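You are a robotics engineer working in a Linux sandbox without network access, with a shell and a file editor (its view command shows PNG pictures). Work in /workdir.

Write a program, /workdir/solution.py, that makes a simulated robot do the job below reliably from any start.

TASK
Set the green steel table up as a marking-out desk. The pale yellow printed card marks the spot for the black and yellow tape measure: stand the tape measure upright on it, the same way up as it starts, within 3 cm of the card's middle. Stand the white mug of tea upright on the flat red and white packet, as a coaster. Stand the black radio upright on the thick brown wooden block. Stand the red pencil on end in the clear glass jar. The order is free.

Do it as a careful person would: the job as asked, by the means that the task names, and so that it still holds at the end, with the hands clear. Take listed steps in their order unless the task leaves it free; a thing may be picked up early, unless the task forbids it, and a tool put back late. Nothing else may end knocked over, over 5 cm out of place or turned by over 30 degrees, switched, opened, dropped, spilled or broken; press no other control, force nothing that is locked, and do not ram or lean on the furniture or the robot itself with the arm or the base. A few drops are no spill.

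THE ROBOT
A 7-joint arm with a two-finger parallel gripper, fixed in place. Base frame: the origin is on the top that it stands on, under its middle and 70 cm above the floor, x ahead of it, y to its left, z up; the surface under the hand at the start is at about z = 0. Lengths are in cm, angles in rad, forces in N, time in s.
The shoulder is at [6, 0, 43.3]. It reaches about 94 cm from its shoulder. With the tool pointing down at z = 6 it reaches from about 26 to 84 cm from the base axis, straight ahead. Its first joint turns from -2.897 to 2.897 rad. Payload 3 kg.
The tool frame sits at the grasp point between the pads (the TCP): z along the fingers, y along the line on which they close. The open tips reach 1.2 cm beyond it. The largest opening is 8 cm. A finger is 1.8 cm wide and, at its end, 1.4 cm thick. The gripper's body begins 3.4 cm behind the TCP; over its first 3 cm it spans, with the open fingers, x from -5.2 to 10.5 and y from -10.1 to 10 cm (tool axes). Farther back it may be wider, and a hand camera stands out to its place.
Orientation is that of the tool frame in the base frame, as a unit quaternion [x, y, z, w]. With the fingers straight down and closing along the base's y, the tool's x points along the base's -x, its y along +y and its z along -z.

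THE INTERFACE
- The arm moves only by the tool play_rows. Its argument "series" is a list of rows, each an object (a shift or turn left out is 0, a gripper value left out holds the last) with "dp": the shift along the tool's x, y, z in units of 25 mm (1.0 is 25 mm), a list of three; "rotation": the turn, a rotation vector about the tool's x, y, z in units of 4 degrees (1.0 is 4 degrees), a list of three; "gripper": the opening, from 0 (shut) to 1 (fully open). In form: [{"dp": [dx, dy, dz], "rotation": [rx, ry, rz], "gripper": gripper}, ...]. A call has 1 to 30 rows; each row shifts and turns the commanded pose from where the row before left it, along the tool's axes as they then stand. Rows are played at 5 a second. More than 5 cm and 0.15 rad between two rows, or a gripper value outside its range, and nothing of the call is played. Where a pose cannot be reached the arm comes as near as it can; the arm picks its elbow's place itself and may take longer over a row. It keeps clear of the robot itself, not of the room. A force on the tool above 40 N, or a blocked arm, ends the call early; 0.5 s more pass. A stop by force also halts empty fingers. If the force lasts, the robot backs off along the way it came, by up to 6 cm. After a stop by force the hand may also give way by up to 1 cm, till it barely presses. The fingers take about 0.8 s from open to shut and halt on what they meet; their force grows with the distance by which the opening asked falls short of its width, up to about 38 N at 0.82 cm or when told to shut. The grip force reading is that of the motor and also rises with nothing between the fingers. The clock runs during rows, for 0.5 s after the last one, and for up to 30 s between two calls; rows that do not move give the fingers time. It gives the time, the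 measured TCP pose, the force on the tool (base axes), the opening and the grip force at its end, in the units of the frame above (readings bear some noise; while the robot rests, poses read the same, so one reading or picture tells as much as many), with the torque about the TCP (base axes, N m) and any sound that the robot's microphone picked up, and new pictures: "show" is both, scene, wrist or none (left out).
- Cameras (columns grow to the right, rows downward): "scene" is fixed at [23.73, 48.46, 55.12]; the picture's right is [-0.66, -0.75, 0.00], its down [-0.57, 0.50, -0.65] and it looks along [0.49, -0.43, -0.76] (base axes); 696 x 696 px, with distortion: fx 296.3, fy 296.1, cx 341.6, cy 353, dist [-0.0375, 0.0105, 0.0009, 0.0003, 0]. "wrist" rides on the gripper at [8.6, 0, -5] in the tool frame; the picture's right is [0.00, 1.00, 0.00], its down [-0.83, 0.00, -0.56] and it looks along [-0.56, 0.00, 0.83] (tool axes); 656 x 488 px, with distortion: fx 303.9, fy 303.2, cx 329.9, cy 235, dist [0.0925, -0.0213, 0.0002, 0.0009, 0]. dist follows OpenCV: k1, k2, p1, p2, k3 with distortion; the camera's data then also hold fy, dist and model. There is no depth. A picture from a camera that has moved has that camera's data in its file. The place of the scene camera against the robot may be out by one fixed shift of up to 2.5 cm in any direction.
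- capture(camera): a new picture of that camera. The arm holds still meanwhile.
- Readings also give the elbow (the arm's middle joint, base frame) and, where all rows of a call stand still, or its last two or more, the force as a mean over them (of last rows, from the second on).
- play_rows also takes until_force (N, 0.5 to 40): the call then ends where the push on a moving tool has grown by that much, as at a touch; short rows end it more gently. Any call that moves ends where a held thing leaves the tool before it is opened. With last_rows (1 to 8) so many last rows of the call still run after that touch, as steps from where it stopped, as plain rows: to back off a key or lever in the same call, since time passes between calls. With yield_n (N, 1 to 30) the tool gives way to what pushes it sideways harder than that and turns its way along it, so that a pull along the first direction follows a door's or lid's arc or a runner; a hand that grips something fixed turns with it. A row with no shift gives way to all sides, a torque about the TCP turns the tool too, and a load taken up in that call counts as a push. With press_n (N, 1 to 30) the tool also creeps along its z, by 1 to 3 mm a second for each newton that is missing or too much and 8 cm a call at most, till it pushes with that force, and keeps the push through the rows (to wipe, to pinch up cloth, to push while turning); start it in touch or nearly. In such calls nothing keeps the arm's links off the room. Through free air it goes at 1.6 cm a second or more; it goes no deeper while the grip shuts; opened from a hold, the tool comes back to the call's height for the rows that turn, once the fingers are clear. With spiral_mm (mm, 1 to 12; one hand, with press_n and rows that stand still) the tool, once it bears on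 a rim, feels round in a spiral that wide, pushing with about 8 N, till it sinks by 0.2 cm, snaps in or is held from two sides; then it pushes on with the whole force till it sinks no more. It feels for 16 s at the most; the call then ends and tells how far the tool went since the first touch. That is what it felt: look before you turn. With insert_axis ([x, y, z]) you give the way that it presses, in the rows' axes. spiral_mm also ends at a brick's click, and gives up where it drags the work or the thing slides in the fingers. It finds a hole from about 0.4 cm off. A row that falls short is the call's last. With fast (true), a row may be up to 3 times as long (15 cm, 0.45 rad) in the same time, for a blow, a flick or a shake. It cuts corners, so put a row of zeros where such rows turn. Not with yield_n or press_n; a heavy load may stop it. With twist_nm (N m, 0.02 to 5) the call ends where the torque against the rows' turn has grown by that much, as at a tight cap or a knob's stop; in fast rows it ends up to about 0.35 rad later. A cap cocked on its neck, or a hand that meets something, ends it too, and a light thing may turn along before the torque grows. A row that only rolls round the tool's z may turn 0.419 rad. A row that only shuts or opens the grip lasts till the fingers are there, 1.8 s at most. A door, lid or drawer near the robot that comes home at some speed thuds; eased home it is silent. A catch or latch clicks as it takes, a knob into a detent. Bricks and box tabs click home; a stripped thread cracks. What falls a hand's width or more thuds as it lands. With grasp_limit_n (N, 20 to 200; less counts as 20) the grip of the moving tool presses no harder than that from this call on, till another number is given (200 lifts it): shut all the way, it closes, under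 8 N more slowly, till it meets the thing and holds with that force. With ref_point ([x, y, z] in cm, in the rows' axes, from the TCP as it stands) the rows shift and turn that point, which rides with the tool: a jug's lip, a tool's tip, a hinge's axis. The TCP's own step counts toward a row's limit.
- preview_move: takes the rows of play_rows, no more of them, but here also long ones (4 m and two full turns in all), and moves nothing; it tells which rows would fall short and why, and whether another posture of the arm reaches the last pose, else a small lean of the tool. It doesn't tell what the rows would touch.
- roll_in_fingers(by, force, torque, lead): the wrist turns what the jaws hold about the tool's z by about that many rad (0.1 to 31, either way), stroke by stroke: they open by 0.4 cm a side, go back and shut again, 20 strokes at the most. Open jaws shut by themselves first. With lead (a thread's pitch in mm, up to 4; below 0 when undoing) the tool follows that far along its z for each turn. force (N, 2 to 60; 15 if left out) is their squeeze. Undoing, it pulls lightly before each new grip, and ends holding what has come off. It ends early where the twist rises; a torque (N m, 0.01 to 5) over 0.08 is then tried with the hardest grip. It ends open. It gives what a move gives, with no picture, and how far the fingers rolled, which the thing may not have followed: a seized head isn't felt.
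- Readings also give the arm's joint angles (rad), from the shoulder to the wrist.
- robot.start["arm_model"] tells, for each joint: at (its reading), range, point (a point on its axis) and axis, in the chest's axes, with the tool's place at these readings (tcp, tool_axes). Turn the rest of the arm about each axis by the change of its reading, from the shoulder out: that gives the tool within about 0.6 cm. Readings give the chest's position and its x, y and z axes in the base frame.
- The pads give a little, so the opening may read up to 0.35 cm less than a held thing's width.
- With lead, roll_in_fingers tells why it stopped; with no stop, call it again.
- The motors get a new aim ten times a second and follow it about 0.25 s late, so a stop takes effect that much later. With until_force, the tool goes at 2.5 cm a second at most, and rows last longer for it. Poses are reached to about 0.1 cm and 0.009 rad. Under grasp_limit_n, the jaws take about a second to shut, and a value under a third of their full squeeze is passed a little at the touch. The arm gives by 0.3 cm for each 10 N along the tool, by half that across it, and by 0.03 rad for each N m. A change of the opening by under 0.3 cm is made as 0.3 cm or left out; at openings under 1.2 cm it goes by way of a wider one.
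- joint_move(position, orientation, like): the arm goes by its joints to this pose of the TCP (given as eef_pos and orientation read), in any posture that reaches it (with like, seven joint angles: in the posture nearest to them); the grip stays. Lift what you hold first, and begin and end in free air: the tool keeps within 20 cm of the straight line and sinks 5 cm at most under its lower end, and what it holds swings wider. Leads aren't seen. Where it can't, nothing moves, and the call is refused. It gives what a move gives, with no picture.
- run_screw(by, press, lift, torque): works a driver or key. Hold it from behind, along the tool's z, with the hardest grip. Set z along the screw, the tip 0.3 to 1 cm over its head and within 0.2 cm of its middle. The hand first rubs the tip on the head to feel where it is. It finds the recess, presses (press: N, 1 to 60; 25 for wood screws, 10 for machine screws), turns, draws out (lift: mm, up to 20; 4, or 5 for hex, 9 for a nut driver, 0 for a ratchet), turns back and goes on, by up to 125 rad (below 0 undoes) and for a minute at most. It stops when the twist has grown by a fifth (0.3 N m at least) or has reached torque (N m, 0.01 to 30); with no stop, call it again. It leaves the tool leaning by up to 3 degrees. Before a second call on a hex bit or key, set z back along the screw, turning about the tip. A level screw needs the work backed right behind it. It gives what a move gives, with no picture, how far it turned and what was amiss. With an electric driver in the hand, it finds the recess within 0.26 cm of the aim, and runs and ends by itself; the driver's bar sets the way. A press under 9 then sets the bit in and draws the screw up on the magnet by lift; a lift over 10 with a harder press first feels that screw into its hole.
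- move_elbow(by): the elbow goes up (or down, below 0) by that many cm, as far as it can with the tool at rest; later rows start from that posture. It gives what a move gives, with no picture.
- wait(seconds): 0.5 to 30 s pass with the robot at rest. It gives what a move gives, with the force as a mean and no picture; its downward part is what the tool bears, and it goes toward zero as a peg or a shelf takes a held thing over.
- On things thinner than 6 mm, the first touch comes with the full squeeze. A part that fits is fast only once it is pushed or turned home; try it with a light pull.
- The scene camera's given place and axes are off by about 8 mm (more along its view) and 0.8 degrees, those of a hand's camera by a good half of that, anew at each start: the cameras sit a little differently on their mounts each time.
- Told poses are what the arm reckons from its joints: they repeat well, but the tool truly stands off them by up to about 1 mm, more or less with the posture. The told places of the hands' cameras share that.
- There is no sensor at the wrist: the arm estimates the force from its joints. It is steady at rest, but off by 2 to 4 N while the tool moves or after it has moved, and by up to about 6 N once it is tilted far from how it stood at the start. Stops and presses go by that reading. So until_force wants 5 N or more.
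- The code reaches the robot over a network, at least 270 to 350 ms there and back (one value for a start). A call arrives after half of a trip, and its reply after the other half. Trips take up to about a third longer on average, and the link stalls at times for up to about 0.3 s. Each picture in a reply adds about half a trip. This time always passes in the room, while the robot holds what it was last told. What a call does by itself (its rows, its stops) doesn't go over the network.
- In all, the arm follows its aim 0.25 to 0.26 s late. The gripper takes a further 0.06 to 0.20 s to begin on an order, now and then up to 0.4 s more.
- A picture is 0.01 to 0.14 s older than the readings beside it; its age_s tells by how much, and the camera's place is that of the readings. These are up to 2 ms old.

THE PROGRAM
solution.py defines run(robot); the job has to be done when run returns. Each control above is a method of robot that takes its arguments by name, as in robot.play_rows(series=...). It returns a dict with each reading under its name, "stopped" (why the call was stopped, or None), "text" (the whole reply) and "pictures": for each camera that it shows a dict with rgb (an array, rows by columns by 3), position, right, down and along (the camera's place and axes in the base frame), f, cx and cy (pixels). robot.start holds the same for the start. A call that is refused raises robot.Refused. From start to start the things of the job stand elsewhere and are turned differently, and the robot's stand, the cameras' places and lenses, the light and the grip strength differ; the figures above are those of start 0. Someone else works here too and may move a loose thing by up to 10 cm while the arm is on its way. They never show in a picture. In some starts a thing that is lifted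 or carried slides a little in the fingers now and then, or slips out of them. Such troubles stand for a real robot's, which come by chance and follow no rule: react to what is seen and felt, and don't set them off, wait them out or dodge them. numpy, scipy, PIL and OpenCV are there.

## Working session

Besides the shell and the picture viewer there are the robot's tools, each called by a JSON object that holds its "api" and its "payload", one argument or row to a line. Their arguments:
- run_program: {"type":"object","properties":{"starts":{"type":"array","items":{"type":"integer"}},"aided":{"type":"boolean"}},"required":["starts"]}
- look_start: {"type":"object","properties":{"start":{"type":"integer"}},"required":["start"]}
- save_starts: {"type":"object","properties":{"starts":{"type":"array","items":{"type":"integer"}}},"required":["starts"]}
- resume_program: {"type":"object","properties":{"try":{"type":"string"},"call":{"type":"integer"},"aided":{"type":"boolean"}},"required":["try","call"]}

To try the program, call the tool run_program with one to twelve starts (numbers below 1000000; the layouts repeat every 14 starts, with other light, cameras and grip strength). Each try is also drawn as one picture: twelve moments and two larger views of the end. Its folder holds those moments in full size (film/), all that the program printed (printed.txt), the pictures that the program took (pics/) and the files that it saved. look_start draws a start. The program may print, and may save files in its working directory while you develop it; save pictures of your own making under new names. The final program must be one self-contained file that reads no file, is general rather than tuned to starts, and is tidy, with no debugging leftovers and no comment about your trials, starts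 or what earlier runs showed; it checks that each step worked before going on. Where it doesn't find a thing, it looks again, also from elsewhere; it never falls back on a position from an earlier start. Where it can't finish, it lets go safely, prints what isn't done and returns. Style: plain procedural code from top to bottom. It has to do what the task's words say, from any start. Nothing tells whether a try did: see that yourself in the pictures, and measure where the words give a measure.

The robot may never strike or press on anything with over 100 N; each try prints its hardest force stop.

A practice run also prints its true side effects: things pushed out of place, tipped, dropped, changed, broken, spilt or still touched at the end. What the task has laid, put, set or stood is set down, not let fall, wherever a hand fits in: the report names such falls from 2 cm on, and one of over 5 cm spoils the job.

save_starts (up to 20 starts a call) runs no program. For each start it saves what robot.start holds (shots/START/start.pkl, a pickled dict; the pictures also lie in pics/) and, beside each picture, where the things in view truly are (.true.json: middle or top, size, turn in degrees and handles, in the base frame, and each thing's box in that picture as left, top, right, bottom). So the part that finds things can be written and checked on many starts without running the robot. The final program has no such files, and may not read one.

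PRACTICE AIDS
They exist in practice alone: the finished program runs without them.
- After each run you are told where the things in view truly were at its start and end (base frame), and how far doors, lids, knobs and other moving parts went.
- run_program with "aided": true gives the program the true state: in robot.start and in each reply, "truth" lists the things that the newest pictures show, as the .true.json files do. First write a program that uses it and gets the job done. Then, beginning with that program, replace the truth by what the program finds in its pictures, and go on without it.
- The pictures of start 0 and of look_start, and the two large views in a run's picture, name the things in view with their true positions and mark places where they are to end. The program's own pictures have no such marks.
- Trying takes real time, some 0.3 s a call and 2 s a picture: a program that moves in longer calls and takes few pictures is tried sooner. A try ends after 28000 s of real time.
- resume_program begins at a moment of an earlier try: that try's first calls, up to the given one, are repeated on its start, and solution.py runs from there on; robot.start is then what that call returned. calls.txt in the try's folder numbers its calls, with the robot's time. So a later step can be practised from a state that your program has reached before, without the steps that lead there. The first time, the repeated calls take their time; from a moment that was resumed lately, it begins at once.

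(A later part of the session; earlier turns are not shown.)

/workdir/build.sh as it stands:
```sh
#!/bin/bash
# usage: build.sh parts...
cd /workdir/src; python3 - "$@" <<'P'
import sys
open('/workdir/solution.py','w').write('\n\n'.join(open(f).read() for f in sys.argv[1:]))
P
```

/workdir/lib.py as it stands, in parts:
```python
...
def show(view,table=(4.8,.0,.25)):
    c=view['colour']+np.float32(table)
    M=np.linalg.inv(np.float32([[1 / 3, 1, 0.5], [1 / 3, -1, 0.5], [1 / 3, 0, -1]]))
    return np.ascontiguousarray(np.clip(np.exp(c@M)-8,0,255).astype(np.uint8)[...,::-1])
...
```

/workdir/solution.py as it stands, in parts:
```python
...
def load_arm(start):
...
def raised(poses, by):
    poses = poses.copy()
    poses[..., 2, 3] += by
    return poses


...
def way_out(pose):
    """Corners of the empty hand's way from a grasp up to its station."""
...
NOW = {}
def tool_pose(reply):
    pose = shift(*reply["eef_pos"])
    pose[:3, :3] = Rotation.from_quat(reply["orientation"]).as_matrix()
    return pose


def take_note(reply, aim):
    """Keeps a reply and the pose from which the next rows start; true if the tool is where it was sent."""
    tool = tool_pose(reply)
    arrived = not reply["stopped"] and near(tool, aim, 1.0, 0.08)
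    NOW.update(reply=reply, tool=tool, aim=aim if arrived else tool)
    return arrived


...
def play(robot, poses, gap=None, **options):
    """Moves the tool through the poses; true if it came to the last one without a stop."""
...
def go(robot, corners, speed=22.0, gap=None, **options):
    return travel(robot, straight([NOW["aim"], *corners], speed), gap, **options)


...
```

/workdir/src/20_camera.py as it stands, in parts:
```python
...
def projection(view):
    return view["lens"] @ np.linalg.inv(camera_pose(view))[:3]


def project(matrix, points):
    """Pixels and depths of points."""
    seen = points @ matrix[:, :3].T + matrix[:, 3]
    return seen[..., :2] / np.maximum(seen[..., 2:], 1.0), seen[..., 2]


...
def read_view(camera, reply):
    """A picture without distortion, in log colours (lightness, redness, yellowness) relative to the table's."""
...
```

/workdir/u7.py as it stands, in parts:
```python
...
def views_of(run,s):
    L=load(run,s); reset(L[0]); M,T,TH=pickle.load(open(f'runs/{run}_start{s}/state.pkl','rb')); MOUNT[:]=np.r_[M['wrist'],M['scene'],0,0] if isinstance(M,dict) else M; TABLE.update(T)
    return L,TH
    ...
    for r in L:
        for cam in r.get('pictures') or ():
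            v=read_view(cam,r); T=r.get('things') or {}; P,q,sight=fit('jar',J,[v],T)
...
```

{"api": "run_program", "payload": {
  "starts": [127,128,129,131,133,135,138,140,144,136]
}}

```text
start 127: the program ran to its end; ended at 328 s after 118 calls; force stops 0; side effects: none; picture: runs/014_start127/film.png
truly, at the start (base frame, cm): tape measure middle [32.1, -64.9, 3.3], turned 0.0 degrees; job card middle [51.3, -39.7, 0.0], turned 2.0 degrees; mug middle [62.7, -58.4, 4.8], turned 34.0 degrees; disc packet middle [44.7, -27.4, 1.3], turned 177.0 degrees; radio middle [36.6, 10.7, 9.6], turned -65.0 degrees; timber offcut middle [62.8, -3.1, 3.0], turned 81.0 degrees; carpenter pencil middle [25.8, -28.3, 0.4], turned -14.0 degrees; brush jar top [35.0, -13.2, 0.4], turned 62.0 degrees; brush jar middle [35.0, -13.2, 4.5], turned 62.0 degrees; radio tuning knob middle [36.0, -0.4, 5.6], turned to 0.0 degrees (shut 0.0, open 270.0); radio volume knob middle [34.1, 3.8, 5.6], turned to 0.0 degrees (shut 0.0, open 270.0)
truly, at the end (base frame, cm): tape measure middle [51.4, -39.7, 3.4], turned 18.0 degrees; job card middle [51.3, -39.7, 0.0], turned 2.0 degrees; mug middle [45.4, -25.8, 7.2], turned 57.0 degrees; disc packet middle [44.7, -27.4, 1.2], turned 177.0 degrees; radio middle [63.3, -3.0, 15.6], turned -99.0 degrees; timber offcut middle [62.8, -3.1, 3.0], turned 81.0 degrees; carpenter pencil middle [35.2, -13.3, 5.9], turned 119.0 degrees; brush jar top [35.0, -13.2, 0.4], turned 61.0 degrees; radio tuning knob middle [56.7, -12.0, 11.6], turned to 0.0 degrees (shut 0.0, open 270.0); radio volume knob middle [57.4, -7.4, 11.6], turned to 0.0 degrees (shut 0.0, open 270.0); brush jar middle [35.0, -13.2, 4.5],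 turned 61.0 degrees
truly, parts that move: radio tuning knob turns from 0 (shut) to 270 (open) degrees: 0 at the start, 0 to 0 on the way, 0 at the end; radio volume knob turns from 0 (shut) to 270 (open) degrees: 0 at the start, 0 to 0 on the way, 0 at the end

start 128: the program ran to its end; ended at 342 s after 125 calls; force stops 0; side effects: none; picture: runs/014_start128/film.png
truly, at the start (base frame, cm): tape measure middle [90.4, -3.7, 3.3], turned 45.0 degrees; job card middle [74.0, 11.5, 0.0], turned -9.0 degrees; mug middle [86.6, 2.8, 4.8], turned -139.0 degrees; disc packet middle [79.8, 30.5, 1.3], turned 150.0 degrees; radio middle [25.2, 28.0, 9.6], turned 123.0 degrees; timber offcut middle [48.1, 60.2, 3.0], turned 96.0 degrees; carpenter pencil middle [62.7, 34.3, 0.4], turned 88.0 degrees; brush jar top [64.7, 45.9, 0.4], turned -133.0 degrees; radio tuning knob middle [24.2, 39.1, 5.6], turned to 0.0 degrees (shut 0.0, open 270.0); radio volume knob middle [26.7, 35.1, 5.6], turned to 0.0 degrees (shut 0.0, open 270.0)
truly, at the end (base frame, cm): tape measure middle [74.1, 11.6, 3.4], turned 96.0 degrees; job card middle [74.0, 11.5, 0.0], turned -9.0 degrees; mug middle [79.7, 28.6, 7.2], turned -87.0 degrees; disc packet middle [79.8, 30.5, 1.2], turned 150.0 degrees; radio middle [47.5, 60.2, 15.6], turned 96.0 degrees; timber offcut middle [48.1, 60.2, 3.0], turned 96.0 degrees; carpenter pencil middle [64.7, 46.1, 5.9], turned -59.0 degrees; brush jar top [64.8, 45.9, 0.4], turned -133.0 degrees; brush jar middle [64.8, 45.9, 4.5], turned -133.0 degrees
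truly, parts that move: radio tuning knob turns from 0 (shut) to 270 (open) degrees: 0 at the start, 0 to 0 on the way, 0 at the end; radio volume knob turns from 0 (shut) to 270 (open) degrees: 0 at the start, 0 to 0 on the way, 0 at the end

start 129: the program ran to its end; ended at 392 s after 146 calls; force stops 0; side effects: none; picture: runs/014_start129/film.png
truly, at the start (base frame, cm): tape measure middle [84.1, -10.9, 3.3], turned 45.0 degrees; job card middle [67.3, 8.3, 0.0], turned 53.0 degrees; mug middle [86.2, 9.4, 4.8], turned -49.0 degrees; disc packet middle [72.3, 30.9, 1.3], turned -155.0 degrees; radio middle [22.7, 23.7, 9.6], turned -98.0 degrees; timber offcut middle [39.5, 57.8, 3.0], turned -14.0 degrees; carpenter pencil middle [55.2, 17.5, 0.4], turned 92.0 degrees; brush jar top [55.6, 35.3, 0.4], turned -29.0 degrees; brush jar middle [55.6, 35.3, 4.5], turned -29.0 degrees
truly, at the end (base frame, cm): tape measure middle [67.4, 8.4, 3.4], turned 53.0 degrees; job card middle [67.3, 8.3, 0.0], turned 53.0 degrees; mug middle [73.6, 29.8, 7.2], turned -35.0 degrees; disc packet middle [72.4, 30.9, 1.2], turned -155.0 degrees; radio middle [39.6, 58.0, 15.6], turned -14.0 degrees; timber offcut middle [39.5, 57.8, 3.0], turned -14.0 degrees; carpenter pencil middle [56.4, 34.6, 5.6], turned -44.0 degrees; brush jar top [55.6, 35.3, 0.4], turned -29.0 degrees; radio tuning knob middle [47.9, 50.6, 11.6], turned to 0.0 degrees (shut 0.0, open 270.0); brush jar middle [55.6, 35.3, 4.5], turned -29.0 degrees; radio volume knob middle [43.4, 51.8, 11.6], turned to 0.0 degrees (shut 0.0, open 270.0)
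truly, parts that move: radio volume knob turns from 0 (shut) to 270 (open) degrees: 0 at the start, 0 to 0 on the way, 0 at the end; radio tuning knob turns from 0 (shut) to 270 (open) degrees: 0 at the start, 0 to 0 on the way, 0 at the end

start 131: the program ran to its end; ended at 504 s after 189 calls; force stops 0; side effects: none; picture: runs/014_start131/film.png
truly, at the start (base frame, cm): tape measure middle [47.2, 16.6, 3.3], turned 0.0 degrees; job card middle [27.0, 30.7, 0.0], turned 92.0 degrees; mug middle [31.8, 10.3, 4.8], turned 14.0 degrees; disc packet middle [43.8, 37.6, 1.3], turned -118.0 degrees; radio middle [15.0, 75.9, 9.6], turned 0.0 degrees; timber offcut middle [47.0, 74.7, 3.0], turned 0.0 degrees; carpenter pencil middle [25.6, 43.9, 0.4], turned 165.0 degrees; brush jar top [38.5, 54.9, 0.4], turned 178.0 degrees; brush jar middle [38.5, 54.9, 4.5], turned 178.0 degrees; radio tuning knob middle [24.9, 70.8, 5.6], turned to 0.0 degrees (shut 0.0, open 270.0); radio volume knob middle [20.2, 70.8, 5.6], turned to 0.0 degrees (shut 0.0, open 270.0)
truly, at the end (base frame, cm): tape measure middle [27.0, 30.7, 3.4], turned 31.0 degrees; job card middle [27.0, 30.7, 0.0], turned 91.0 degrees; mug middle [46.2, 40.6, 7.2], turned 38.0 degrees; disc packet middle [44.9, 39.4, 1.2], turned -111.0 degrees; radio middle [47.5, 73.5, 15.6], turned 0.0 degrees; timber offcut middle [47.0, 74.7, 3.0], turned 0.0 degrees; carpenter pencil middle [38.4, 55.1, 5.9], turned 109.0 degrees; brush jar top [38.5, 54.9, 0.4], turned 178.0 degrees; radio volume knob middle [52.7, 68.3, 11.6], turned to 0.0 degrees (shut 0.0, open 270.0); brush jar middle [38.5, 54.9, 4.5], turned 178.0 degrees; radio tuning knob middle [57.3, 68.3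, 11.6], turned to 0.0 degrees (shut 0.0, open 270.0)
truly, parts that move: radio tuning knob turns from 0 (shut) to 270 (open) degrees: 0 at the start, 0 to 0 on the way, 0 at the end; radio volume knob turns from 0 (shut) to 270 (open) degrees: 0 at the start, 0 to 0 on the way, 0 at the end

start 133: the program ran to its end; ended at 1754 s after 513 calls; force stops 1, the hardest at 46 N; side effects: table tape tipped; brush jar tipped; radio tipped; table tape on the floor; brush jar was pushed out of place; radio was dropped, not set down; picture: runs/014_start133/film.png
truly, at the start (base frame, cm): tape measure middle [15.0, -26.5, 3.3], turned -45.0 degrees; job card middle [61.1, -15.1, 0.0], turned 168.0 degrees; mug middle [33.6, -37.8, 4.8], turned 117.0 degrees; disc packet middle [45.1, -24.2, 1.3], turned 77.0 degrees; radio middle [60.0, 32.4, 9.6], turned 129.0 degrees; timber offcut middle [88.2, 7.7, 3.0], turned -45.0 degrees; carpenter pencil middle [53.6, 15.7, 0.4], turned -101.0 degrees; brush jar top [62.6, 9.4, 0.4], turned -108.0 degrees; brush jar middle [62.6, 9.4, 4.5], turned -108.0 degrees
truly, at the end (base frame, cm): job card middle [61.5, -15.9, 0.0], turned 171.0 degrees; mug middle [44.2, -23.5, 7.2], turned 133.0 degrees; disc packet middle [45.1, -24.2, 1.2], turned 77.0 degrees; radio middle [69.0, -11.3, 5.5], turned 44.0 degrees; timber offcut middle [88.3, 7.7, 3.0], turned -45.0 degrees; carpenter pencil middle [49.7, 18.9, 0.4], turned -157.0 degrees; brush jar top [44.7, 15.0, 3.5], turned 20.0 degrees; brush jar middle [46.1, 11.2, 3.5], turned 20.0 degrees
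truly, parts that move: radio volume knob turns from 0 (shut) to 270 (open) degrees: 0 at the start, 0 to 4.4 on the way, 4.4 at the end; radio tuning knob turns from 0 (shut) to 270 (open) degrees: 0 at the start, 0 to 0.2 on the way, 0.2 at the end
Not done: the tape is not seen standing in its place at the card.
Not done: the radio is not seen standing in its place at the block.

start 135: the program ran to its end; ended at 1245 s after 474 calls; force stops 0; side effects: radio tipped; radio was dropped, not set down; picture: runs/014_start135/film.png
truly, at the start (base frame, cm): tape measure middle [47.5, -58.7, 3.3], turned 0.0 degrees; job card middle [48.0, -51.8, 0.0], turned 0.0 degrees; mug middle [62.2, -63.9, 4.8], turned -144.0 degrees; disc packet middle [73.2, -48.3, 1.3], turned -47.0 degrees; radio middle [40.6, 1.4, 9.6], turned -79.0 degrees; timber offcut middle [69.5, -15.7, 3.0], turned -74.0 degrees; carpenter pencil middle [46.5, -42.2, 0.4], turned 173.0 degrees; brush jar top [51.6, -25.2, 0.4], turned 55.0 degrees; radio volume knob middle [36.6, -4.7, 5.6], turned to 0.0 degrees (shut 0.0, open 270.0); radio tuning knob middle [37.5, -9.3, 5.6], turned to 0.0 degrees (shut 0.0, open 270.0)
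truly, at the end (base frame, cm): tape measure middle [48.0, -51.8, 3.4], turned 0.0 degrees; job card middle [48.0, -51.8, 0.0], turned 0.0 degrees; mug middle [71.8, -49.2, 7.2], turned -137.0 degrees; disc packet middle [73.2, -48.3, 1.2], turned -47.0 degrees; radio middle [44.5, -4.3, 5.5], turned -84.0 degrees; timber offcut middle [69.7, -15.6, 3.0], turned -74.0 degrees; carpenter pencil middle [49.7, -28.4, 5.5], turned -175.0 degrees; brush jar middle [50.6, -28.2, 4.5], turned 33.0 degrees
truly, parts that move: radio volume knob turns from 0 (shut) to 270 (open) degrees: 0 at the start, 0 to 0 on the way, -0 at the end; radio tuning knob turns from 0 (shut) to 270 (open) degrees: 0 at the start, 0 to 0 on the way, 0 at the end
Not done: the pencil is not seen standing in its place at the jar.
Not done: the radio is not seen standing in its place at the block.

start 138: the program ran to its end; ended at 444 s after 148 calls; force stops 0; side effects: none; picture: runs/014_start138/film.png
truly, at the start (base frame, cm): tape measure middle [21.9, -62.7, 3.3], turned 0.0 degrees; job card middle [25.3, -38.1, 0.0], turned 64.0 degrees; mug middle [44.3, -63.2, 4.8], turned -38.0 degrees; disc packet middle [44.6, -45.4, 1.3], turned 41.0 degrees; radio middle [29.0, 9.3, 9.6], turned -178.0 degrees; timber offcut middle [67.0, 12.7, 3.0], turned -38.0 degrees; carpenter pencil middle [46.2, -15.7, 0.4], turned 177.0 degrees; brush jar top [67.1, -27.8, 0.4], turned 115.0 degrees
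truly, at the end (base frame, cm): tape measure middle [25.4, -38.1, 3.4], turned 4.0 degrees; job card middle [25.3, -38.1, 0.0], turned 64.0 degrees; mug middle [46.0, -45.9, 7.2], turned -19.0 degrees; disc packet middle [44.6, -45.4, 1.2], turned 41.0 degrees; radio middle [66.8, 12.5, 15.6], turned 142.0 degrees; timber offcut middle [67.0, 12.7, 3.0], turned -38.0 degrees; carpenter pencil middle [67.1, -28.0, 5.9], turned -68.0 degrees; brush jar top [67.0, -27.5, 0.4], turned 112.0 degrees; brush jar middle [67.0, -27.5, 4.5], turned 112.0 degrees
truly, parts that move: radio volume knob turns from 0 (shut) to 270 (open) degrees: 0 at the start, 0 to 0 on the way, 0 at the end; radio tuning knob turns from 0 (shut) to 270 (open) degrees: 0 at the start, 0 to 0 on the way, 0 at the end

start 140: the program ran to its end; ended at 327 s after 121 calls; force stops 0; side effects: none; picture: runs/014_start140/film.png
truly, at the start (base frame, cm): tape measure middle [36.1, -13.2, 3.3], turned -45.0 degrees; job card middle [38.6, 11.3, 0.0], turned -102.0 degrees; mug middle [46.8, -5.3, 4.8], turned 98.0 degrees; disc packet middle [57.6, 7.4, 1.3], turned 50.0 degrees; radio middle [64.3, 43.1, 9.6], turned -45.0 degrees; timber offcut middle [86.1, 19.7, 3.0], turned -45.0 degrees; carpenter pencil middle [49.1, 18.6, 0.4], turned 153.0 degrees; brush jar top [66.4, 16.5, 0.4], turned 6.0 degrees; brush jar middle [66.4, 16.5, 4.5], turned 6.0 degrees; radio tuning knob middle [67.7, 32.5, 5.6], turned to 0.0 degrees (shut 0.0, open 270.0); radio volume knob middle [64.4, 35.8, 5.6], turned to 0.0 degrees (shut 0.0, open 270.0)
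truly, at the end (base frame, cm): tape measure middle [38.8, 11.4, 3.4], turned 4.0 degrees; job card middle [38.6, 11.3, 0.0], turned -102.0 degrees; mug middle [56.6, 9.1, 7.2], turned 125.0 degrees; disc packet middle [57.6, 7.4, 1.2], turned 50.0 degrees; radio middle [86.8, 20.1, 15.6], turned -45.0 degrees; timber offcut middle [86.1, 19.7, 3.0], turned -45.0 degrees; carpenter pencil middle [66.8, 16.7, 5.9], turned 32.0 degrees; brush jar top [66.4, 16.5, 0.4], turned 6.0 degrees; radio volume knob middle [86.8, 12.8, 11.6], turned to 0.0 degrees (shut 0.0, open 270.0); brush jar middle [66.4, 16.5, 4.5], turned 6.0 degrees; radio tuning knob middle [90.0, 9.5, 11.6], turned to 0.0 degrees (shut 0.0, open 270.0)
truly, parts that move: radio tuning knob turns from 0 (shut) to 270 (open) degrees: 0 at the start, 0 to 0 on the way, 0 at the end; radio volume knob turns from 0 (shut) to 270 (open) degrees: 0 at the start, 0 to 0 on the way, 0 at the end

start 144: the program ran to its end; ended at 547 s after 190 calls; force stops 0; side effects: none; picture: runs/014_start144/film.png
truly, at the start (base frame, cm): tape measure middle [54.4, -58.4, 3.3], turned 0.0 degrees; job card middle [47.7, -41.0, 0.0], turned -91.0 degrees; mug middle [75.3, -59.6, 4.8], turned 124.0 degrees; disc packet middle [62.5, -38.2, 1.3], turned -86.0 degrees; radio middle [41.9, 12.1, 9.6], turned -174.0 degrees; timber offcut middle [74.1, -5.2, 3.0], turned 105.0 degrees; carpenter pencil middle [39.2, -19.7, 0.4], turned 80.0 degrees; brush jar top [57.6, -15.2, 0.4], turned 83.0 degrees; brush jar middle [57.6, -15.2, 4.5], turned 83.0 degrees
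truly, at the end (base frame, cm): tape measure middle [47.7, -40.9, 3.4], turned 14.0 degrees; job card middle [47.7, -41.0, 0.0], turned -91.0 degrees; mug middle [61.7, -36.5, 7.2], turned 109.0 degrees; disc packet middle [62.5, -38.2, 1.2], turned -86.0 degrees; radio middle [73.4, -5.6, 15.6], turned 106.0 degrees; timber offcut middle [74.1, -5.2, 3.0], turned 105.0 degrees; carpenter pencil middle [56.8, -15.6, 5.9], turned 45.0 degrees; brush jar top [57.6, -15.2, 0.4], turned 83.0 degrees; brush jar middle [57.6, -15.2, 4.5], turned 83.0 degrees
truly, parts that move: radio volume knob turns from 0 (shut) to 270 (open) degrees: 0 at the start, 0 to 0 on the way, 0 at the end; radio tuning knob turns from 0 (shut) to 270 (open) degrees: 159.9 at the start, 159.9 to 159.9 on the way, 159.9 at the end

start 136: the program ran to its end; ended at 365 s after 154 calls; force stops 0; side effects: none; picture: runs/014_start136/film.png
truly, at the start (base frame, cm): tape measure middle [48.1, -31.5, 3.3], turned 0.0 degrees; job card middle [52.7, -60.4, 0.0], turned -66.0 degrees; mug middle [70.7, -49.1, 4.8], turned -144.0 degrees; disc packet middle [70.4, -31.1, 1.3], turned -129.0 degrees; radio middle [43.5, 0.2, 9.6], turned -15.0 degrees; timber offcut middle [77.5, 0.0, 3.0], turned 0.0 degrees; carpenter pencil middle [51.7, -21.5, 0.4], turned 73.0 degrees; brush jar top [66.7, -14.3, 0.4], turned -28.0 degrees; radio tuning knob middle [51.8, -7.3, 5.6], turned to 0.0 degrees (shut 0.0, open 270.0); radio volume knob middle [47.2, -6.1, 5.6], turned to 0.0 degrees (shut 0.0, open 270.0); brush jar middle [66.7, -14.3, 4.5], turned -28.0 degrees
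truly, at the end (base frame, cm): tape measure middle [52.7, -60.4, 3.4], turned -6.0 degrees; job card middle [52.7, -60.4, 0.0], turned -66.0 degrees; mug middle [69.1, -32.5, 7.2], turned -128.0 degrees; disc packet middle [70.4, -31.1, 1.2], turned -129.0 degrees; radio middle [43.5, 0.1, 9.6], turned -15.0 degrees; timber offcut middle [77.5, 0.0, 3.0], turned 0.0 degrees; carpenter pencil middle [67.1, -14.1, 5.9], turned 28.0 degrees; brush jar top [66.7, -14.3, 0.4], turned -28.0 degrees; brush jar middle [66.7, -14.3, 4.5], turned -28.0 degrees; radio tuning knob middle [51.7, -7.4, 5.6], turned to 0.0 degrees (shut 0.0, open 270.0); radio volume knob middle [47.2, -6.2, 5.6], turned to 0.0 degrees (shut 0.0, open 270.0)
truly, parts that move: radio tuning knob turns from 0 (shut) to 270 (open) degrees: 0 at the start, 0 to 0 on the way, 0 at the end; radio volume knob turns from 0 (shut) to 270 (open) degrees: 0 at the start, 0 to 0 on the way, 0 at the end
Not done: the radio is not seen standing in its place at the block.
```

```bash
cd /workdir && python rep.py 014 | cut -c1-1100
```

```text
127 : {LOCATE card False} pencil->jar c4.5 {LOCATE pencil False} dz0.64 OK | tape->card c0.5 dz0.01 OK | mug->packet c2.1 dz0.26 OK | radio->block c2.0 dz-0.26 OK |
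128 : pencil->jar c4.5 dz-0.11 OK | {track(side) tape sure q0.87 s1.28 (90.4 -3.6 0.0 y44)} mug->packet c3.5 dz0.12 OK | radio->block c1.8 dz-0.28 OK | tape->card c4.8 dz-0.03 OK |
129 : pencil->jar c3.6 dz0.03 OK | mug->packet c1.8 dz0.15 OK | radio->block c4.5 dz-0.43 OK | tape->card c0.9 SLID NOCARRY dz1.47 ANEW None len6 dz1.09 FAIL | tape->card c0.5 dz-0.04 OK |
131 : pencil->jar c3.5 [#27 play_ 4  t82 [21.0, 45.14, 3.03] F [0.2, -0.8, 0.3] gap 0.0 stopped in row 4: the held thing left the tool] NOCARRY dz-7.53 LOST pencil LOST pencil FAIL | pencil->jar c3.5 {LOCATE pencil False} dz0.14 OK | tape->card c0.5 dz-0.04 OK | mug->packet c3.6 SLID NOCARRY dz-0.87 ANEW None len4 {track(side) radio sure q0.63 s0.66 (15.4 73.5 0.0 y-8)} NOCARRY dz1.46 ANEW None len0 dz0.35 {track(side) radio sure q0.74 s1.30 (15.1 75.6 0.0 y2)} FAIL | mug->packet c1.7 [#121 play_ 7  t343 [38.65, 28.25, 12.01] F [-1.0, -0.9, 1.3] gap 0.0 stopped in row 7: the held thing left the tool] NOCARRY dz2.31 LOST mug LOST mug FAIL | mug->packet c1.7 [#135 play_ 9  t378 [38.49, 34.22, 12.05] F [-0.5, -0.1, 0.6] gap 0.0 stopped in row 5: the held thing left the tool] NOCARRY dz2.35 LOST mug LOST mug {track(side) packet sure q0.99 s0.77 (44.9 39.5 0.0 y69)} FAIL | mug->packet c1.6 dz0.13 OK | radio->block c5.8 [#173 play_ 22  t468 [24.49, 76.61, 25.04] F [0.2, -0.8, -8.4] gap 0.0 stopped in row 8: the held thing left the tool] NOCARRY dz1.53 ANEW block len23 dz-0.27 OK |
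133 : radio->block c3.4 dz0.06 {track radio UNSURE q0.00 s1.95 (88.2 7.6 6.0 y135)} {LOCATE radio False} {track(side) block UNSURE q0.00 s0.62 (88.2 7.7 0.0 y134)} {track radio UNSURE q0.18 s0.83 (88.2 7.6 6.0 y135)} {LOCATE radio False} FAIL | {track block UNSURE q0.22 s1.19 (88.2 7.7 0.0 y134)} {LOCATE block False} {track(side) radio UNSURE q0.09 s0.80 (72.3 7.0 0.0 y109)} {track(side) pencil UNSURE q0.00 s1.00 (53.6 15.7 0.0 y-101)} {track(side) jar UNSURE q0.00 s0.81 (62.6 9.3 0.0 y0)} {track radio UNSURE q0.00 s1.34 (72.3 7.0 0.0 y109)} {LOCATE radio False} {track(side) block UNSURE q0.00 s0.70 (88.1 7.6 0.0 y135)} {track radio UNSURE q0.40 s0.75 (72.3 7.0 0.0 y109)} {LOCATE radio False} {track(side) packet UNSURE q0.01 s1.00 (45.1 -24.3 0.0 y77)} {track(side) card UNSURE q0.00 s1.00 (61.0 -15.2 0.0 y168)} {track(side) jar UNSURE q0.00 s1.00 (62.6 9.3 0.0 y0)} {track radio UNSURE q0.01 s0.59 (72.3 7.0 0.0 y109)} {LOCATE radio False} {track(side) pencil UNSURE q0.00 s1.00 (53.6 15.7 0.0 y-101)} {track radio UNSURE q0.00 s0.72 (72.3 7.0 0.0 y109)} {LOCATE radio False} {track radio
135 : pencil->jar c3.5 dz-0.17 OK | tape->card c0.4 dz-0.00 OK | mug->packet c4.4 dz0.22 OK | radio->block c1.8 LOST radio NOCARRY dz-0.20 LOST radio LOST radio {track radio UNSURE q0.22 s0.55 (69.7 -15.8 0.0 y106)} {LOCATE radio False} {track radio UNSURE q0.24 s0.19 (69.7 -15.8 0.0 y106)} {LOCATE radio False} {track radio UNSURE q0.30 s0.28 (69.7 -15.8 0.0 y106)} {LOCATE radio False} {track radio UNSURE q0.27 s0.27 (69.7 -15.8 0.0 y106)} {LOCATE radio False} {track radio UNSURE q0.03 s0.30 (69.7 -15.8 0.0 y106)} {LOCATE radio False} {track radio UNSURE q0.14 s0.20 (69.7 -15.8 0.0 y106)} {LOCATE radio False} {track radio UNSURE q0.00 s0.00 (69.7 -15.8 0.0 y106)} {LOCATE radio False} {track(side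) tape UNSURE q0.12 s1.00 (47.9 -51.8 0.1 y2)} {track(side) card UNSURE q0.00 s0.78 (47.9 -51.8 0.0 y-0)} {track radio UNSURE q0.00 s0.00 (69.7 -15.8 0.0 y106)} {LOCATE radio False} {track(side) mug UNSURE q0.42 s0.72 (73.1 -48.0 2.5 y-139)} {track radio UNSURE q0.00 s0.39 (69.7 -15.8 0.0 y106)} {LOCATE radio False} {track radio UNSURE q0.00 s0.25 (69.7 -15.8 0.0 y106)} {LOCATE radio False} {t
136 : {LOCATE radio False} {LOCATE block False} {LOCATE radio False} {LOCATE radio False} {LOCATE radio False} {LOCATE radio False} {LOCATE radio False} {LOCATE radio False} {LOCATE radio False} {LOCATE radio False} {LOCATE radio False} {LOCATE radio False} {LOCATE radio False} {LOCATE radio False} {LOCATE radio False} {LOCATE radio False} {LOCATE radio False} {LOCATE radio False} {LOCATE radio False} {LOCATE radio False} {LOCATE radio False} {LOCATE radio False} {LOCATE radio False} {LOCATE radio False} {LOCATE radio False} {LOCATE radio False} {LOCATE radio False} {LOCATE radio False} {LOCATE block False} {LOCATE block False} {LOCATE block False} {LOCATE block False} {LOCATE block False} {LOCATE block False} {LOCATE block False} {LOCATE block False} {LOCATE block False} {LOCATE block False} {LOCATE block False} {LOCATE block False} {LOCATE block False} pencil->jar c5.2 dz-0.12 OK | mug->packet c2.5 dz0.18 OK | tape->card c0.7 SLID NOCARRY dz1.47 ANEW None len4 dz0.02 FAIL | tape->card c0.6 dz-0.02 OK |
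138 : pencil->jar c3.3 nopick FAIL | radio->block c7.2 SLID NOCARRY dz-4.95 ANEW None len4 dz-0.02 FAIL | radio->block c0.7 dz-0.24 OK | pencil->jar c4.2 dz-0.26 OK | mug->packet c2.0 dz0.16 OK | tape->card c0.6 dz-0.03 OK |
140 : pencil->jar c3.2 {LOCATE pencil False} dz0.15 OK | mug->packet c1.8 dz0.11 OK | radio->block c3.3 {track(side) mug UNSURE q0.54 s0.81 (57.6 7.9 2.5 y126)} dz-0.37 OK | tape->card c0.8 dz-0.04 OK |
144 : pencil->jar c3.7 {track pencil UNSURE q0.00 s1.00 (39.3 -19.8 0.0 y80)} nopick FAIL | {track(side) tape sure q0.86 s1.59 (54.5 -58.2 0.0 y-175)} pencil->jar c5.2 dz-0.15 OK | PLAN NONE of 0 mug->None c7.0 dz0.01 FAIL | mug->packet c7.5 {track packet UNSURE q0.51 s0.78 (62.5 -38.2 0.0 y4)} NOCARRY dz-1.04 ANEW None len0 dz0.08 FAIL | mug->packet c2.0 dz0.10 OK | radio->block c1.6 dz-0.18 OK | tape->card c0.6 SLID NOCARRY dz1.18 ANEW None len4 dz-0.02 FAIL | tape->card c0.5 {track(side) mug UNSURE q0.47 s1.42 (62.4 -38.2 2.5 y112)} dz-0.02 OK |
```

```bash
cd /workdir && for s in 133 135 136; do echo == $s; grep -m1 -A22 "PLAN radio" runs/014_start$s/dev.txt | sed 's/ q \[[^]]*\]//' | cut -c1-170; done
```

```text
== 133
PLAN radio->block c3.4 g[ 0.  -0.1 17.3] ax[-0.09 -0.09 -0.99] lift8 place(88.3 7.6 23.3 y-46)
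   #14 play_ 8  t58 [59.64, 31.87, 26.27] F [-1.3, -0.8, 1.8] gap 3.55
   #15 play_ 1 both t59 [59.64, 31.87, 26.26] F [-1.4, -0.8, 1.9] gap 3.55
  track radio sure q0.85 s1.70 (60.1 32.1 0.0 y129)
   #16 play_ 8  t63 [59.85, 32.25, 21.43] F [-1.1, -1.5, 2.8] gap 3.55
   #17 play_ 1 both t64 [59.86, 32.24, 21.46] F [-1.1, -1.5, 2.8] gap 3.55
  track radio sure q0.85 s1.42 (60.1 32.2 0.0 y128)
   #18 play_ 7  t68 [60.05, 32.26, 17.28] F [-1.2, -2.3, 0.7] gap 3.55
   #19 play_ 1 both t69 [60.04, 32.26, 17.27] F [-1.2, -2.3, 0.8] gap 3.55
  track radio sure q0.83 s0.98 (59.9 32.3 0.0 y129)
   #20 play_ 3  t72 [60.09, 32.2, 17.09] F [0.8, -3.6, -4.6] gap 0.0
PICK radio True
   #21 play_ 4  t74 [60.08, 32.28, 18.41] F [0.7, -0.5, -11.3] gap 0.0
   #22 play_ 6  t76 [65.92, 29.22, 18.4] F [-2.0, -1.5, -11.0] gap 0.0
   #23 play_ 1 both t77 [65.91, 29.22, 18.42] F [-1.7, -1.3, -12.5] gap 0.0
  track block sure q0.98 s0.91 (88.0 7.6 0.0 y134)
   #24 play_ 11  t80 [65.92, 29.28, 25.21] F [-1.6, -0.2, -10.1] gap 0.0
   #25 play_ 24  t86 [88.27, 7.55, 25.16] F [-1.4, -0.9, -9.7] gap 0.0
   #26 play_ 1 both t87 [88.28, 7.57, 25.19] F [-1.6, -1.1, -9.7] gap 0.0
  track block sure q0.97 s0.58 (88.2 7.7 0.0 y134)
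   #27 play_ 4  t89 [88.26, 7.78, 25.02] F [-1.1, -2.1, -8.0] gap 0.0
   #28 play_ 24  t93 [88.32, 7.68, 23.47] F [0.7, -2.3, -5.9] gap 0.0 stopped in row 15: the force on the tool changed by as much as was asked
   #29 play_ 2  t94 [88.32, 7.66, 23.35] F [0.4, -1.5, -4.4] gap 0.0
== 135
PLAN radio->block c1.8 g[ 0.  0. 17.] ax[-0.  0. -1.] lift11 place(69.6 -15.8 23.0 y106)
   #86 play_ 9  t256 [40.58, 1.36, 26.01] F [-2.4, 0.6, -0.6] gap 3.59
   #87 play_ 1 both t257 [40.58, 1.36, 26.02] F [-2.5, 0.9, -0.7] gap 3.59
  track radio sure q0.91 s1.48 (40.6 1.4 0.0 y102)
   #88 play_ 8  t260 [40.58, 1.37, 21.19] F [0.1, -0.1, -0.2] gap 3.59
   #89 play_ 1 both t261 [40.58, 1.37, 21.2] F [0.2, 0.0, -0.3] gap 3.59
  track radio sure q0.74 s1.14 (40.6 1.4 0.0 y102)
   #90 play_ 7  t265 [40.6, 1.45, 16.95] F [-1.4, -0.6, -2.3] gap 3.59
   #91 play_ 1 both t266 [40.61, 1.45, 16.97] F [-1.2, -0.7, -2.2] gap 3.59
  track radio sure q0.82 s0.78 (40.8 1.4 0.0 y100)
   #92 play_ 3  t268 [40.61, 1.45, 16.96] F [-1.4, -0.5, -2.3] gap 0.0
PICK radio True
   #93 play_ 4  t270 [40.57, 1.46, 18.24] F [-1.3, -1.5, -12.6] gap 0.0
   #94 play_ 10  t273 [50.25, -6.2, 18.18] F [-1.6, -1.0, -10.7] gap 0.0
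   #95 play_ 1 both t274 [50.27, -6.18, 18.2] F [-1.7, -0.8, -10.9] gap 0.0
  track block sure q1.00 s1.17 (69.5 -15.9 0.0 y106)
   #96 play_ 14  t278 [50.23, -6.2, 27.35] F [-1.8, -0.9, -9.6] gap 0.0
   #97 play_ 16  t282 [69.54, -15.74, 27.36] F [-0.9, 0.0, -11.1] gap 0.0
   #98 play_ 1 both t283 [69.54, -15.73, 27.38] F [-0.8, 0.2, -11.0] gap 0.0
  track block sure q1.00 s0.64 (69.6 -15.8 0.0 y106)
   #99 play_ 6  t286 [69.61, -15.77, 24.82] F [-1.3, -1.4, -10.8] gap 0.0
   #100 play_ 24  t291 [69.7, -15.76, 22.8] F [0.3, 0.9, 0.3] gap 0.0 stopped in row 20: the force on the tool changed by as much as was asked
   #101 play_ 1 wrist t292 [69.7, -15.76, 22.8] F [0.4, 1.3, 0.0] gap 0.0
== 136
```

```bash
cd /workdir && grep -A12 "#29 " runs/014_start133/dev.txt | cut -c1-190; grep -A8 "#101 " runs/014_start135/dev.txt | cut -c1-190; ls runs/014_start133/pics | head -30 | tr '\n' ' '; cat > u35.py <<'E'
from u7 import *
o=[]
for s,ns in ((133,(26,30,35)),(135,(98,101))):
    L,TH=views_of('014',s)
    for r in L:
        if r.get('n') in ns or r.get('n',0)>ns[-1] and s==135 and r.get('pictures') and len(o)<10:
            for c in r.get('pictures') or ():
                im=cv2.resize(show(read_view(c,r)),(400,340)); cv2.putText(im,'%d #%d'%(s,r['n']),(5,20),0,.6,(0,255,255),2); o.append(im)
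o=o[:12]; o+=[o[0]*0]*(-len(o)%4); cv2.imwrite('v/a.png',np.vstack([np.hstack(o[k:k+4]) for k in range(0,len(o),4)]))
E
OMP_NUM_THREADS=1 python u35.py
```

```text
   #29 play_ 2  t94 [88.32, 7.66, 23.35] F [0.4, -1.5, -4.4] gap 0.0 q [0.1, 1.2, 0.0, 0.7, -0.0, 1.1, -2.2]
   #30 play_ 1 both t96 [88.32, 7.66, 23.35] F [0.5, -1.4, -4.5] gap 0.0 q [0.1, 1.2, 0.0, 0.7, -0.0, 1.1, -2.2]
  track block sure q0.97 s0.52 (88.2 7.7 0.0 y134)
CARRY radio->block True dz 0.06
   #31 play_ 3  t99 [88.37, 7.63, 23.17] F [0.8, -2.3, -4.3] gap 1.93 q [0.1, 1.2, 0.0, 0.7, -0.0, 1.1, -2.2]
   #32 play_ 2  t100 [88.33, 7.7, 23.24] F [2.3, -2.9, -5.6] gap 1.93 q [0.1, 1.2, 0.0, 0.7, -0.0, 1.1, -2.2]
   #33 play_ 3  t102 [88.37, 7.69, 23.2] F [-0.5, -1.2, 2.2] gap 3.62 q [0.1, 1.2, 0.0, 0.7, -0.0, 1.1, -2.2]
   #34 play_ 7  t104 [88.29, 7.65, 23.34] F [-0.6, -1.9, -1.4] gap 3.67 q [0.1, 1.2, 0.0, 0.7, -0.0, 1.1, -2.2] stopped in row 3: the force on the tool changed by as much as was asked
   #35 play_ 13  t108 [71.73, 6.25, 39.68] F [-0.6, -0.4, -10.1] gap 3.66 q [0.0, 0.3, 0.1, 1.8, -0.0, 0.9, -2.2]
   #36 joint 0  t110 [71.91, 3.64, 39.61] F [-2.6, 1.1, -11.0] gap 3.64 q [0.1, 0.4, 0.0, 1.7, -0.2, 1.1, -1.5]
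   #37 play_ 1 both t111 [71.92, 3.63, 39.65] F [-2.5, 1.1, -10.7] gap 3.64 q [0.1, 0.4, 0.0, 1.7, -0.2, 1.1, -1.5]
  track radio UNSURE q0.00 s1.95 (88.2 7.6 6.0 y135)
  LOCATE radio False 
   #101 play_ 1 wrist t292 [69.7, -15.76, 22.8] F [0.4, 1.3, 0.0] gap 0.0 q [-0.2, 0.6, -0.1, 1.8, 0.1, 0.8, 1.0]
LOST radio
CARRY radio->block False dz -0.20
   #102 play_ 1 wrist t293 [69.7, -15.76, 22.8] F [0.2, 1.3, 0.1] gap 0.0 q [-0.2, 0.6, -0.1, 1.8, 0.1, 0.8, 1.0]
LOST radio
   #103 play_ 1 wrist t294 [69.7, -15.76, 22.8] F [0.2, 1.3, 0.0] gap 0.0 q [-0.2, 0.6, -0.1, 1.8, 0.1, 0.8, 1.0]
LOST radio
   #104 play_ 10  t297 [69.65, -15.74, 39.63] F [0.1, -0.3, -10.8] gap 0.0 q [-0.1, 0.4, -0.1, 1.7, 0.0, 1.1, 1.0]
   #105 joint 0  t300 [66.83, -16.56, 39.65] F [-0.7, -0.5, -10.7] gap 0.0 q [-0.2, 0.4, 0.0, 1.6, -0.1, 1.3, -0.5]
000_scene.json 000_scene.png 000_wrist.json 000_wrist.png 004_scene.json 004_scene.png 004_wrist.json 004_wrist.png 006_wrist.json 006_wrist.png 009_wrist.json 009_wrist.png 011_wrist.json 011_wrist.png 014_scene.json 014_scene.png 014_wrist.json 014_wrist.png 019_scene.json 019_scene.png 019_wrist.json 019_wrist.png 021_scene.json 021_scene.png 021_wrist.json 021_wrist.png 023_scene.json 023_scene.png 023_wrist.json 023_wrist.png 
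```

View /workdir/v/a.png

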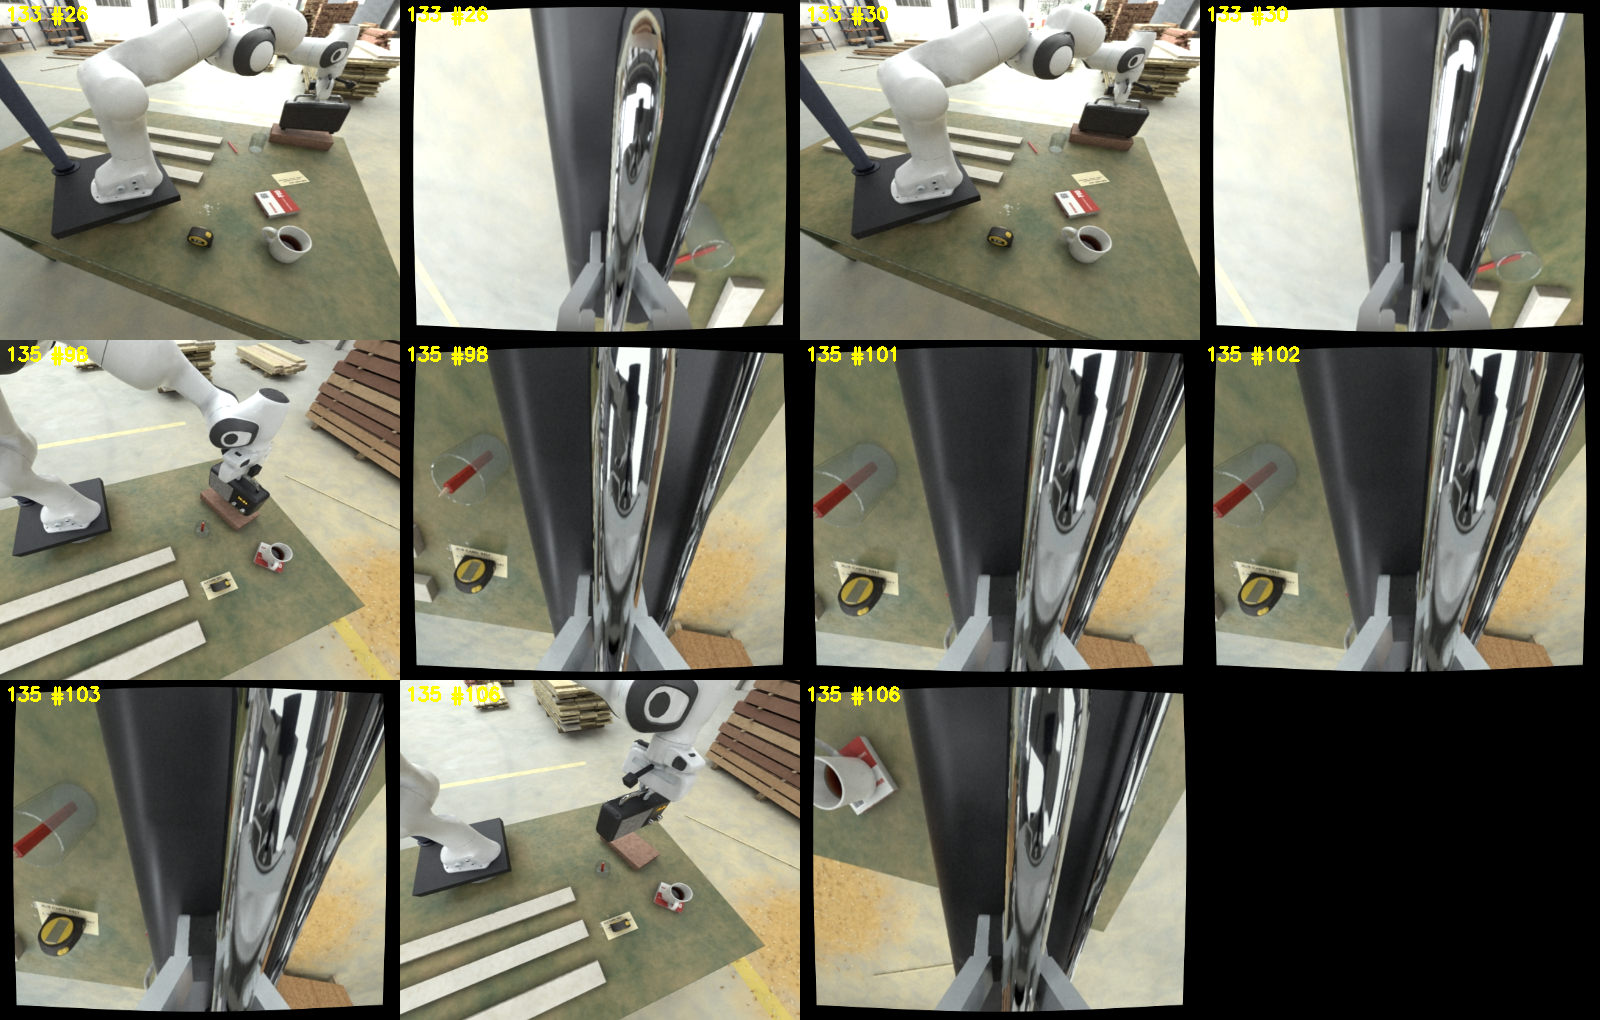

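```bash
cd /workdir; cat > u35.py <<'E'
from u7 import *
o=[]
L,TH=views_of('014',133)
for n in (19,23,37):
    r=[r for r in L if r.get('n')==n][0]; o.append(show(read_view('wrist',r))[140:,160:500])
im=show(read_view('scene',r)); px,_=project(projection(read_view('scene',r)),np.array([r['eef_pos']])); x,y=px[0].astype(int)
o.append(cv2.resize(im[max(y-50,0):y+70,x-60:x+60],(348,348),interpolation=cv2.INTER_CUBIC))
cv2.imwrite('v/a.png',np.hstack(o))
E
OMP_NUM_THREADS=1 python u35.py
```

```text
(no output)
```

View /workdir/v/a.png

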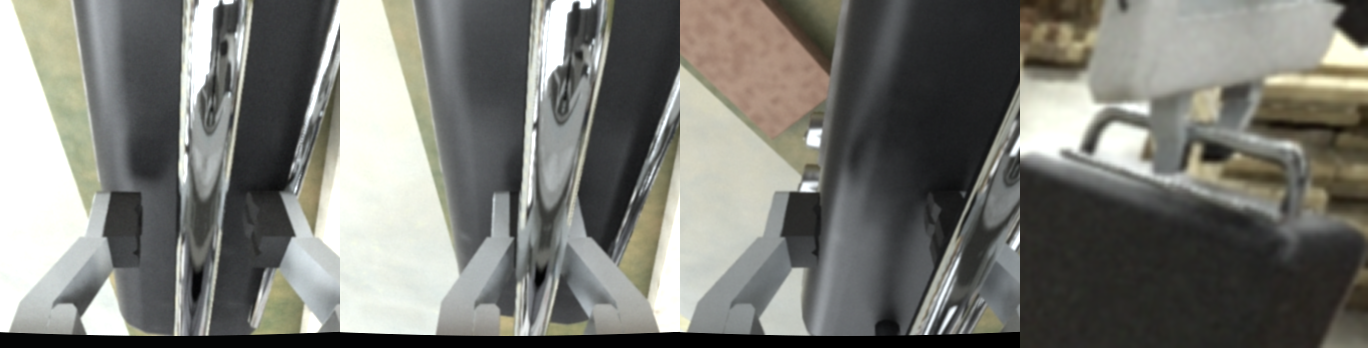

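```bash
cd /workdir && cat mk.sh; grep -n "" runs/014_start133/calls.txt | sed -n 24,34p | cut -c1-150; cat > src/x_rel.py <<'E'
def run(robot):
    load_arm(robot.start) if 'arm_model' in robot.start else None
    take_note(robot.start, tool_pose(robot.start))
    def say(t): r=NOW['reply']; print(t,r['eef_pos'],r['contact_force'],r['finger_gap'],r['stopped'])
    say('begin')
    go(robot,[raised(NOW['aim'],-1.1)],3); say('')
    for k in range(9):
        play(robot,[raised(NOW['aim'],-0.12)]*2); say('aim %.2f'%NOW['aim'][2,3])
        if NOW['reply']['contact_force'][2]>6: break
    for g in (1.0,1.9,2.8,3.6):
        play(robot,[NOW['aim']]*3,g,show='wrist'); say('gap')
    for k in range(5):
        play(robot,[raised(NOW['aim'],0.25)]*2); say('aim %.2f'%NOW['aim'][2,3])
    print(go(robot, way_out(NOW["aim"])[1:2], 6, until_force=6, show='both')); say('up')
E
cat src/[0-8]*.py src/x_rel.py > solution.py
```

```text
#!/bin/bash
cd /workdir/src; P=$(ls [0-8]*.py); [ "$1" = final ] || P="$P dev_log.py"; ../build.sh $P; python3 -m pyflakes ../solution.py 2>/dev/null; python3 -c "import ast;ast.parse(open('../solution.py').read())"; wc -l ../solution.py
24:24 80.2 s play_rows
25:25 85.9 s play_rows
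26:26 86.9 s play_rows
27:27 89.4 s play_rows
28:28 93.2 s play_rows
29:29 94.5 s play_rows
30:30 95.5 s play_rows
31:31 98.7 s play_rows
32:32 100.0 s play_rows
33:33 102.5 s play_rows
34:34 104.0 s play_rows
```

{"api": "resume_program", "payload": {
  "try": "runs/014_start133",
  "call": 27
}}

```text
start 133: the program ran to its end; ended at 121 s after 20 calls; force stops 0; side effects: none; picture: runs/015_start133/film.png
truly, at the start (base frame, cm): tape measure middle [15.0, -26.5, 3.3], turned -45.0 degrees; job card middle [61.1, -15.1, 0.0], turned 168.0 degrees; mug middle [33.6, -37.8, 4.8], turned 117.0 degrees; disc packet middle [45.1, -24.2, 1.3], turned 77.0 degrees; radio middle [60.0, 32.4, 9.6], turned 129.0 degrees; timber offcut middle [88.2, 7.7, 3.0], turned -45.0 degrees; carpenter pencil middle [53.6, 15.7, 0.4], turned -101.0 degrees; brush jar top [62.6, 9.4, 0.4], turned -108.0 degrees; brush jar middle [62.6, 9.4, 4.5], turned -108.0 degrees
truly, at the end (base frame, cm): tape measure middle [15.0, -26.5, 3.3], turned -45.0 degrees; job card middle [61.1, -15.1, 0.0], turned 168.0 degrees; mug middle [33.6, -37.8, 4.8], turned 117.0 degrees; disc packet middle [45.1, -24.2, 1.3], turned 77.0 degrees; radio middle [88.4, 6.3, 15.6], turned 131.0 degrees; timber offcut middle [88.2, 7.7, 3.0], turned -45.0 degrees; carpenter pencil middle [53.6, 15.7, 0.4], turned -101.0 degrees; brush jar top [62.6, 9.4, 0.4], turned -108.0 degrees; radio volume knob middle [88.9, 13.6, 11.6], turned to 0.0 degrees (shut 0.0, open 270.0); radio tuning knob middle [85.8, 17.1, 11.6], turned to 0.0 degrees (shut 0.0, open 270.0); brush jar middle [62.6, 9.4, 4.5], turned -108.0 degrees
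truly, parts that move: radio volume knob turns from 0 (shut) to 270 (open) degrees: 0 at the start, 0 to 0 on the way, 0 at the end; radio tuning knob turns from 0 (shut) to 270 (open) degrees: 0 at the start, 0 to 0 on the way, 0 at the end
begin [88.25, 7.79, 24.98] [-1.1, -2.1, -8.0] 0.0 None
 [88.28, 7.73, 24.01] [-0.4, -1.4, -7.7] 0.0 None
aim 23.76 [88.29, 7.68, 24.0] [0.7, -2.6, -4.8] 0.0 None
aim 23.64 [88.36, 7.7, 23.98] [1.6, -3.7, -3.6] 0.0 None
aim 23.52 [88.3, 7.62, 23.92] [1.0, -3.9, -3.7] 0.0 None
aim 23.40 [88.31, 7.67, 23.88] [0.9, -3.9, -4.0] 0.0 None
aim 23.28 [88.31, 7.69, 23.65] [1.3, -3.6, -3.9] 0.0 None
aim 23.16 [88.28, 7.69, 23.49] [2.0, -3.0, -2.0] 0.0 None
aim 23.04 [88.31, 7.72, 23.27] [1.0, -2.0, -3.9] 0.0 None
aim 22.92 [88.27, 7.71, 23.18] [1.2, -5.3, -4.6] 0.0 None
aim 22.80 [88.31, 7.76, 23.15] [-0.5, -3.6, -3.2] 0.0 None
gap [88.31, 7.77, 23.14] [-2.4, -0.5, -2.8] 1.03 None
gap [88.35, 7.74, 23.1] [-0.3, -0.5, 2.7] 1.93 None
gap [88.34, 7.74, 23.09] [-0.3, -0.5, 2.8] 2.83 None
gap [88.34, 7.74, 23.08] [-0.3, -0.4, 2.8] 3.62 None
aim 23.05 [88.28, 7.77, 23.55] [0.4, -1.3, 0.7] 3.62 None
aim 23.30 [88.31, 7.76, 23.75] [0.2, -1.8, 0.4] 3.62 None
aim 23.55 [88.3, 7.76, 23.99] [-0.8, -0.4, -0.6] 3.62 None
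aim 23.80 [88.27, 7.75, 24.26] [-0.1, 1.3, 0.2] 3.62 None
aim 24.05 [88.27, 7.75, 24.48] [-1.6, 0.8, 0.7] 3.62 None
True
up [88.0, 7.77, 28.75] [-0.1, -0.4, 0.1] 3.62 None
```

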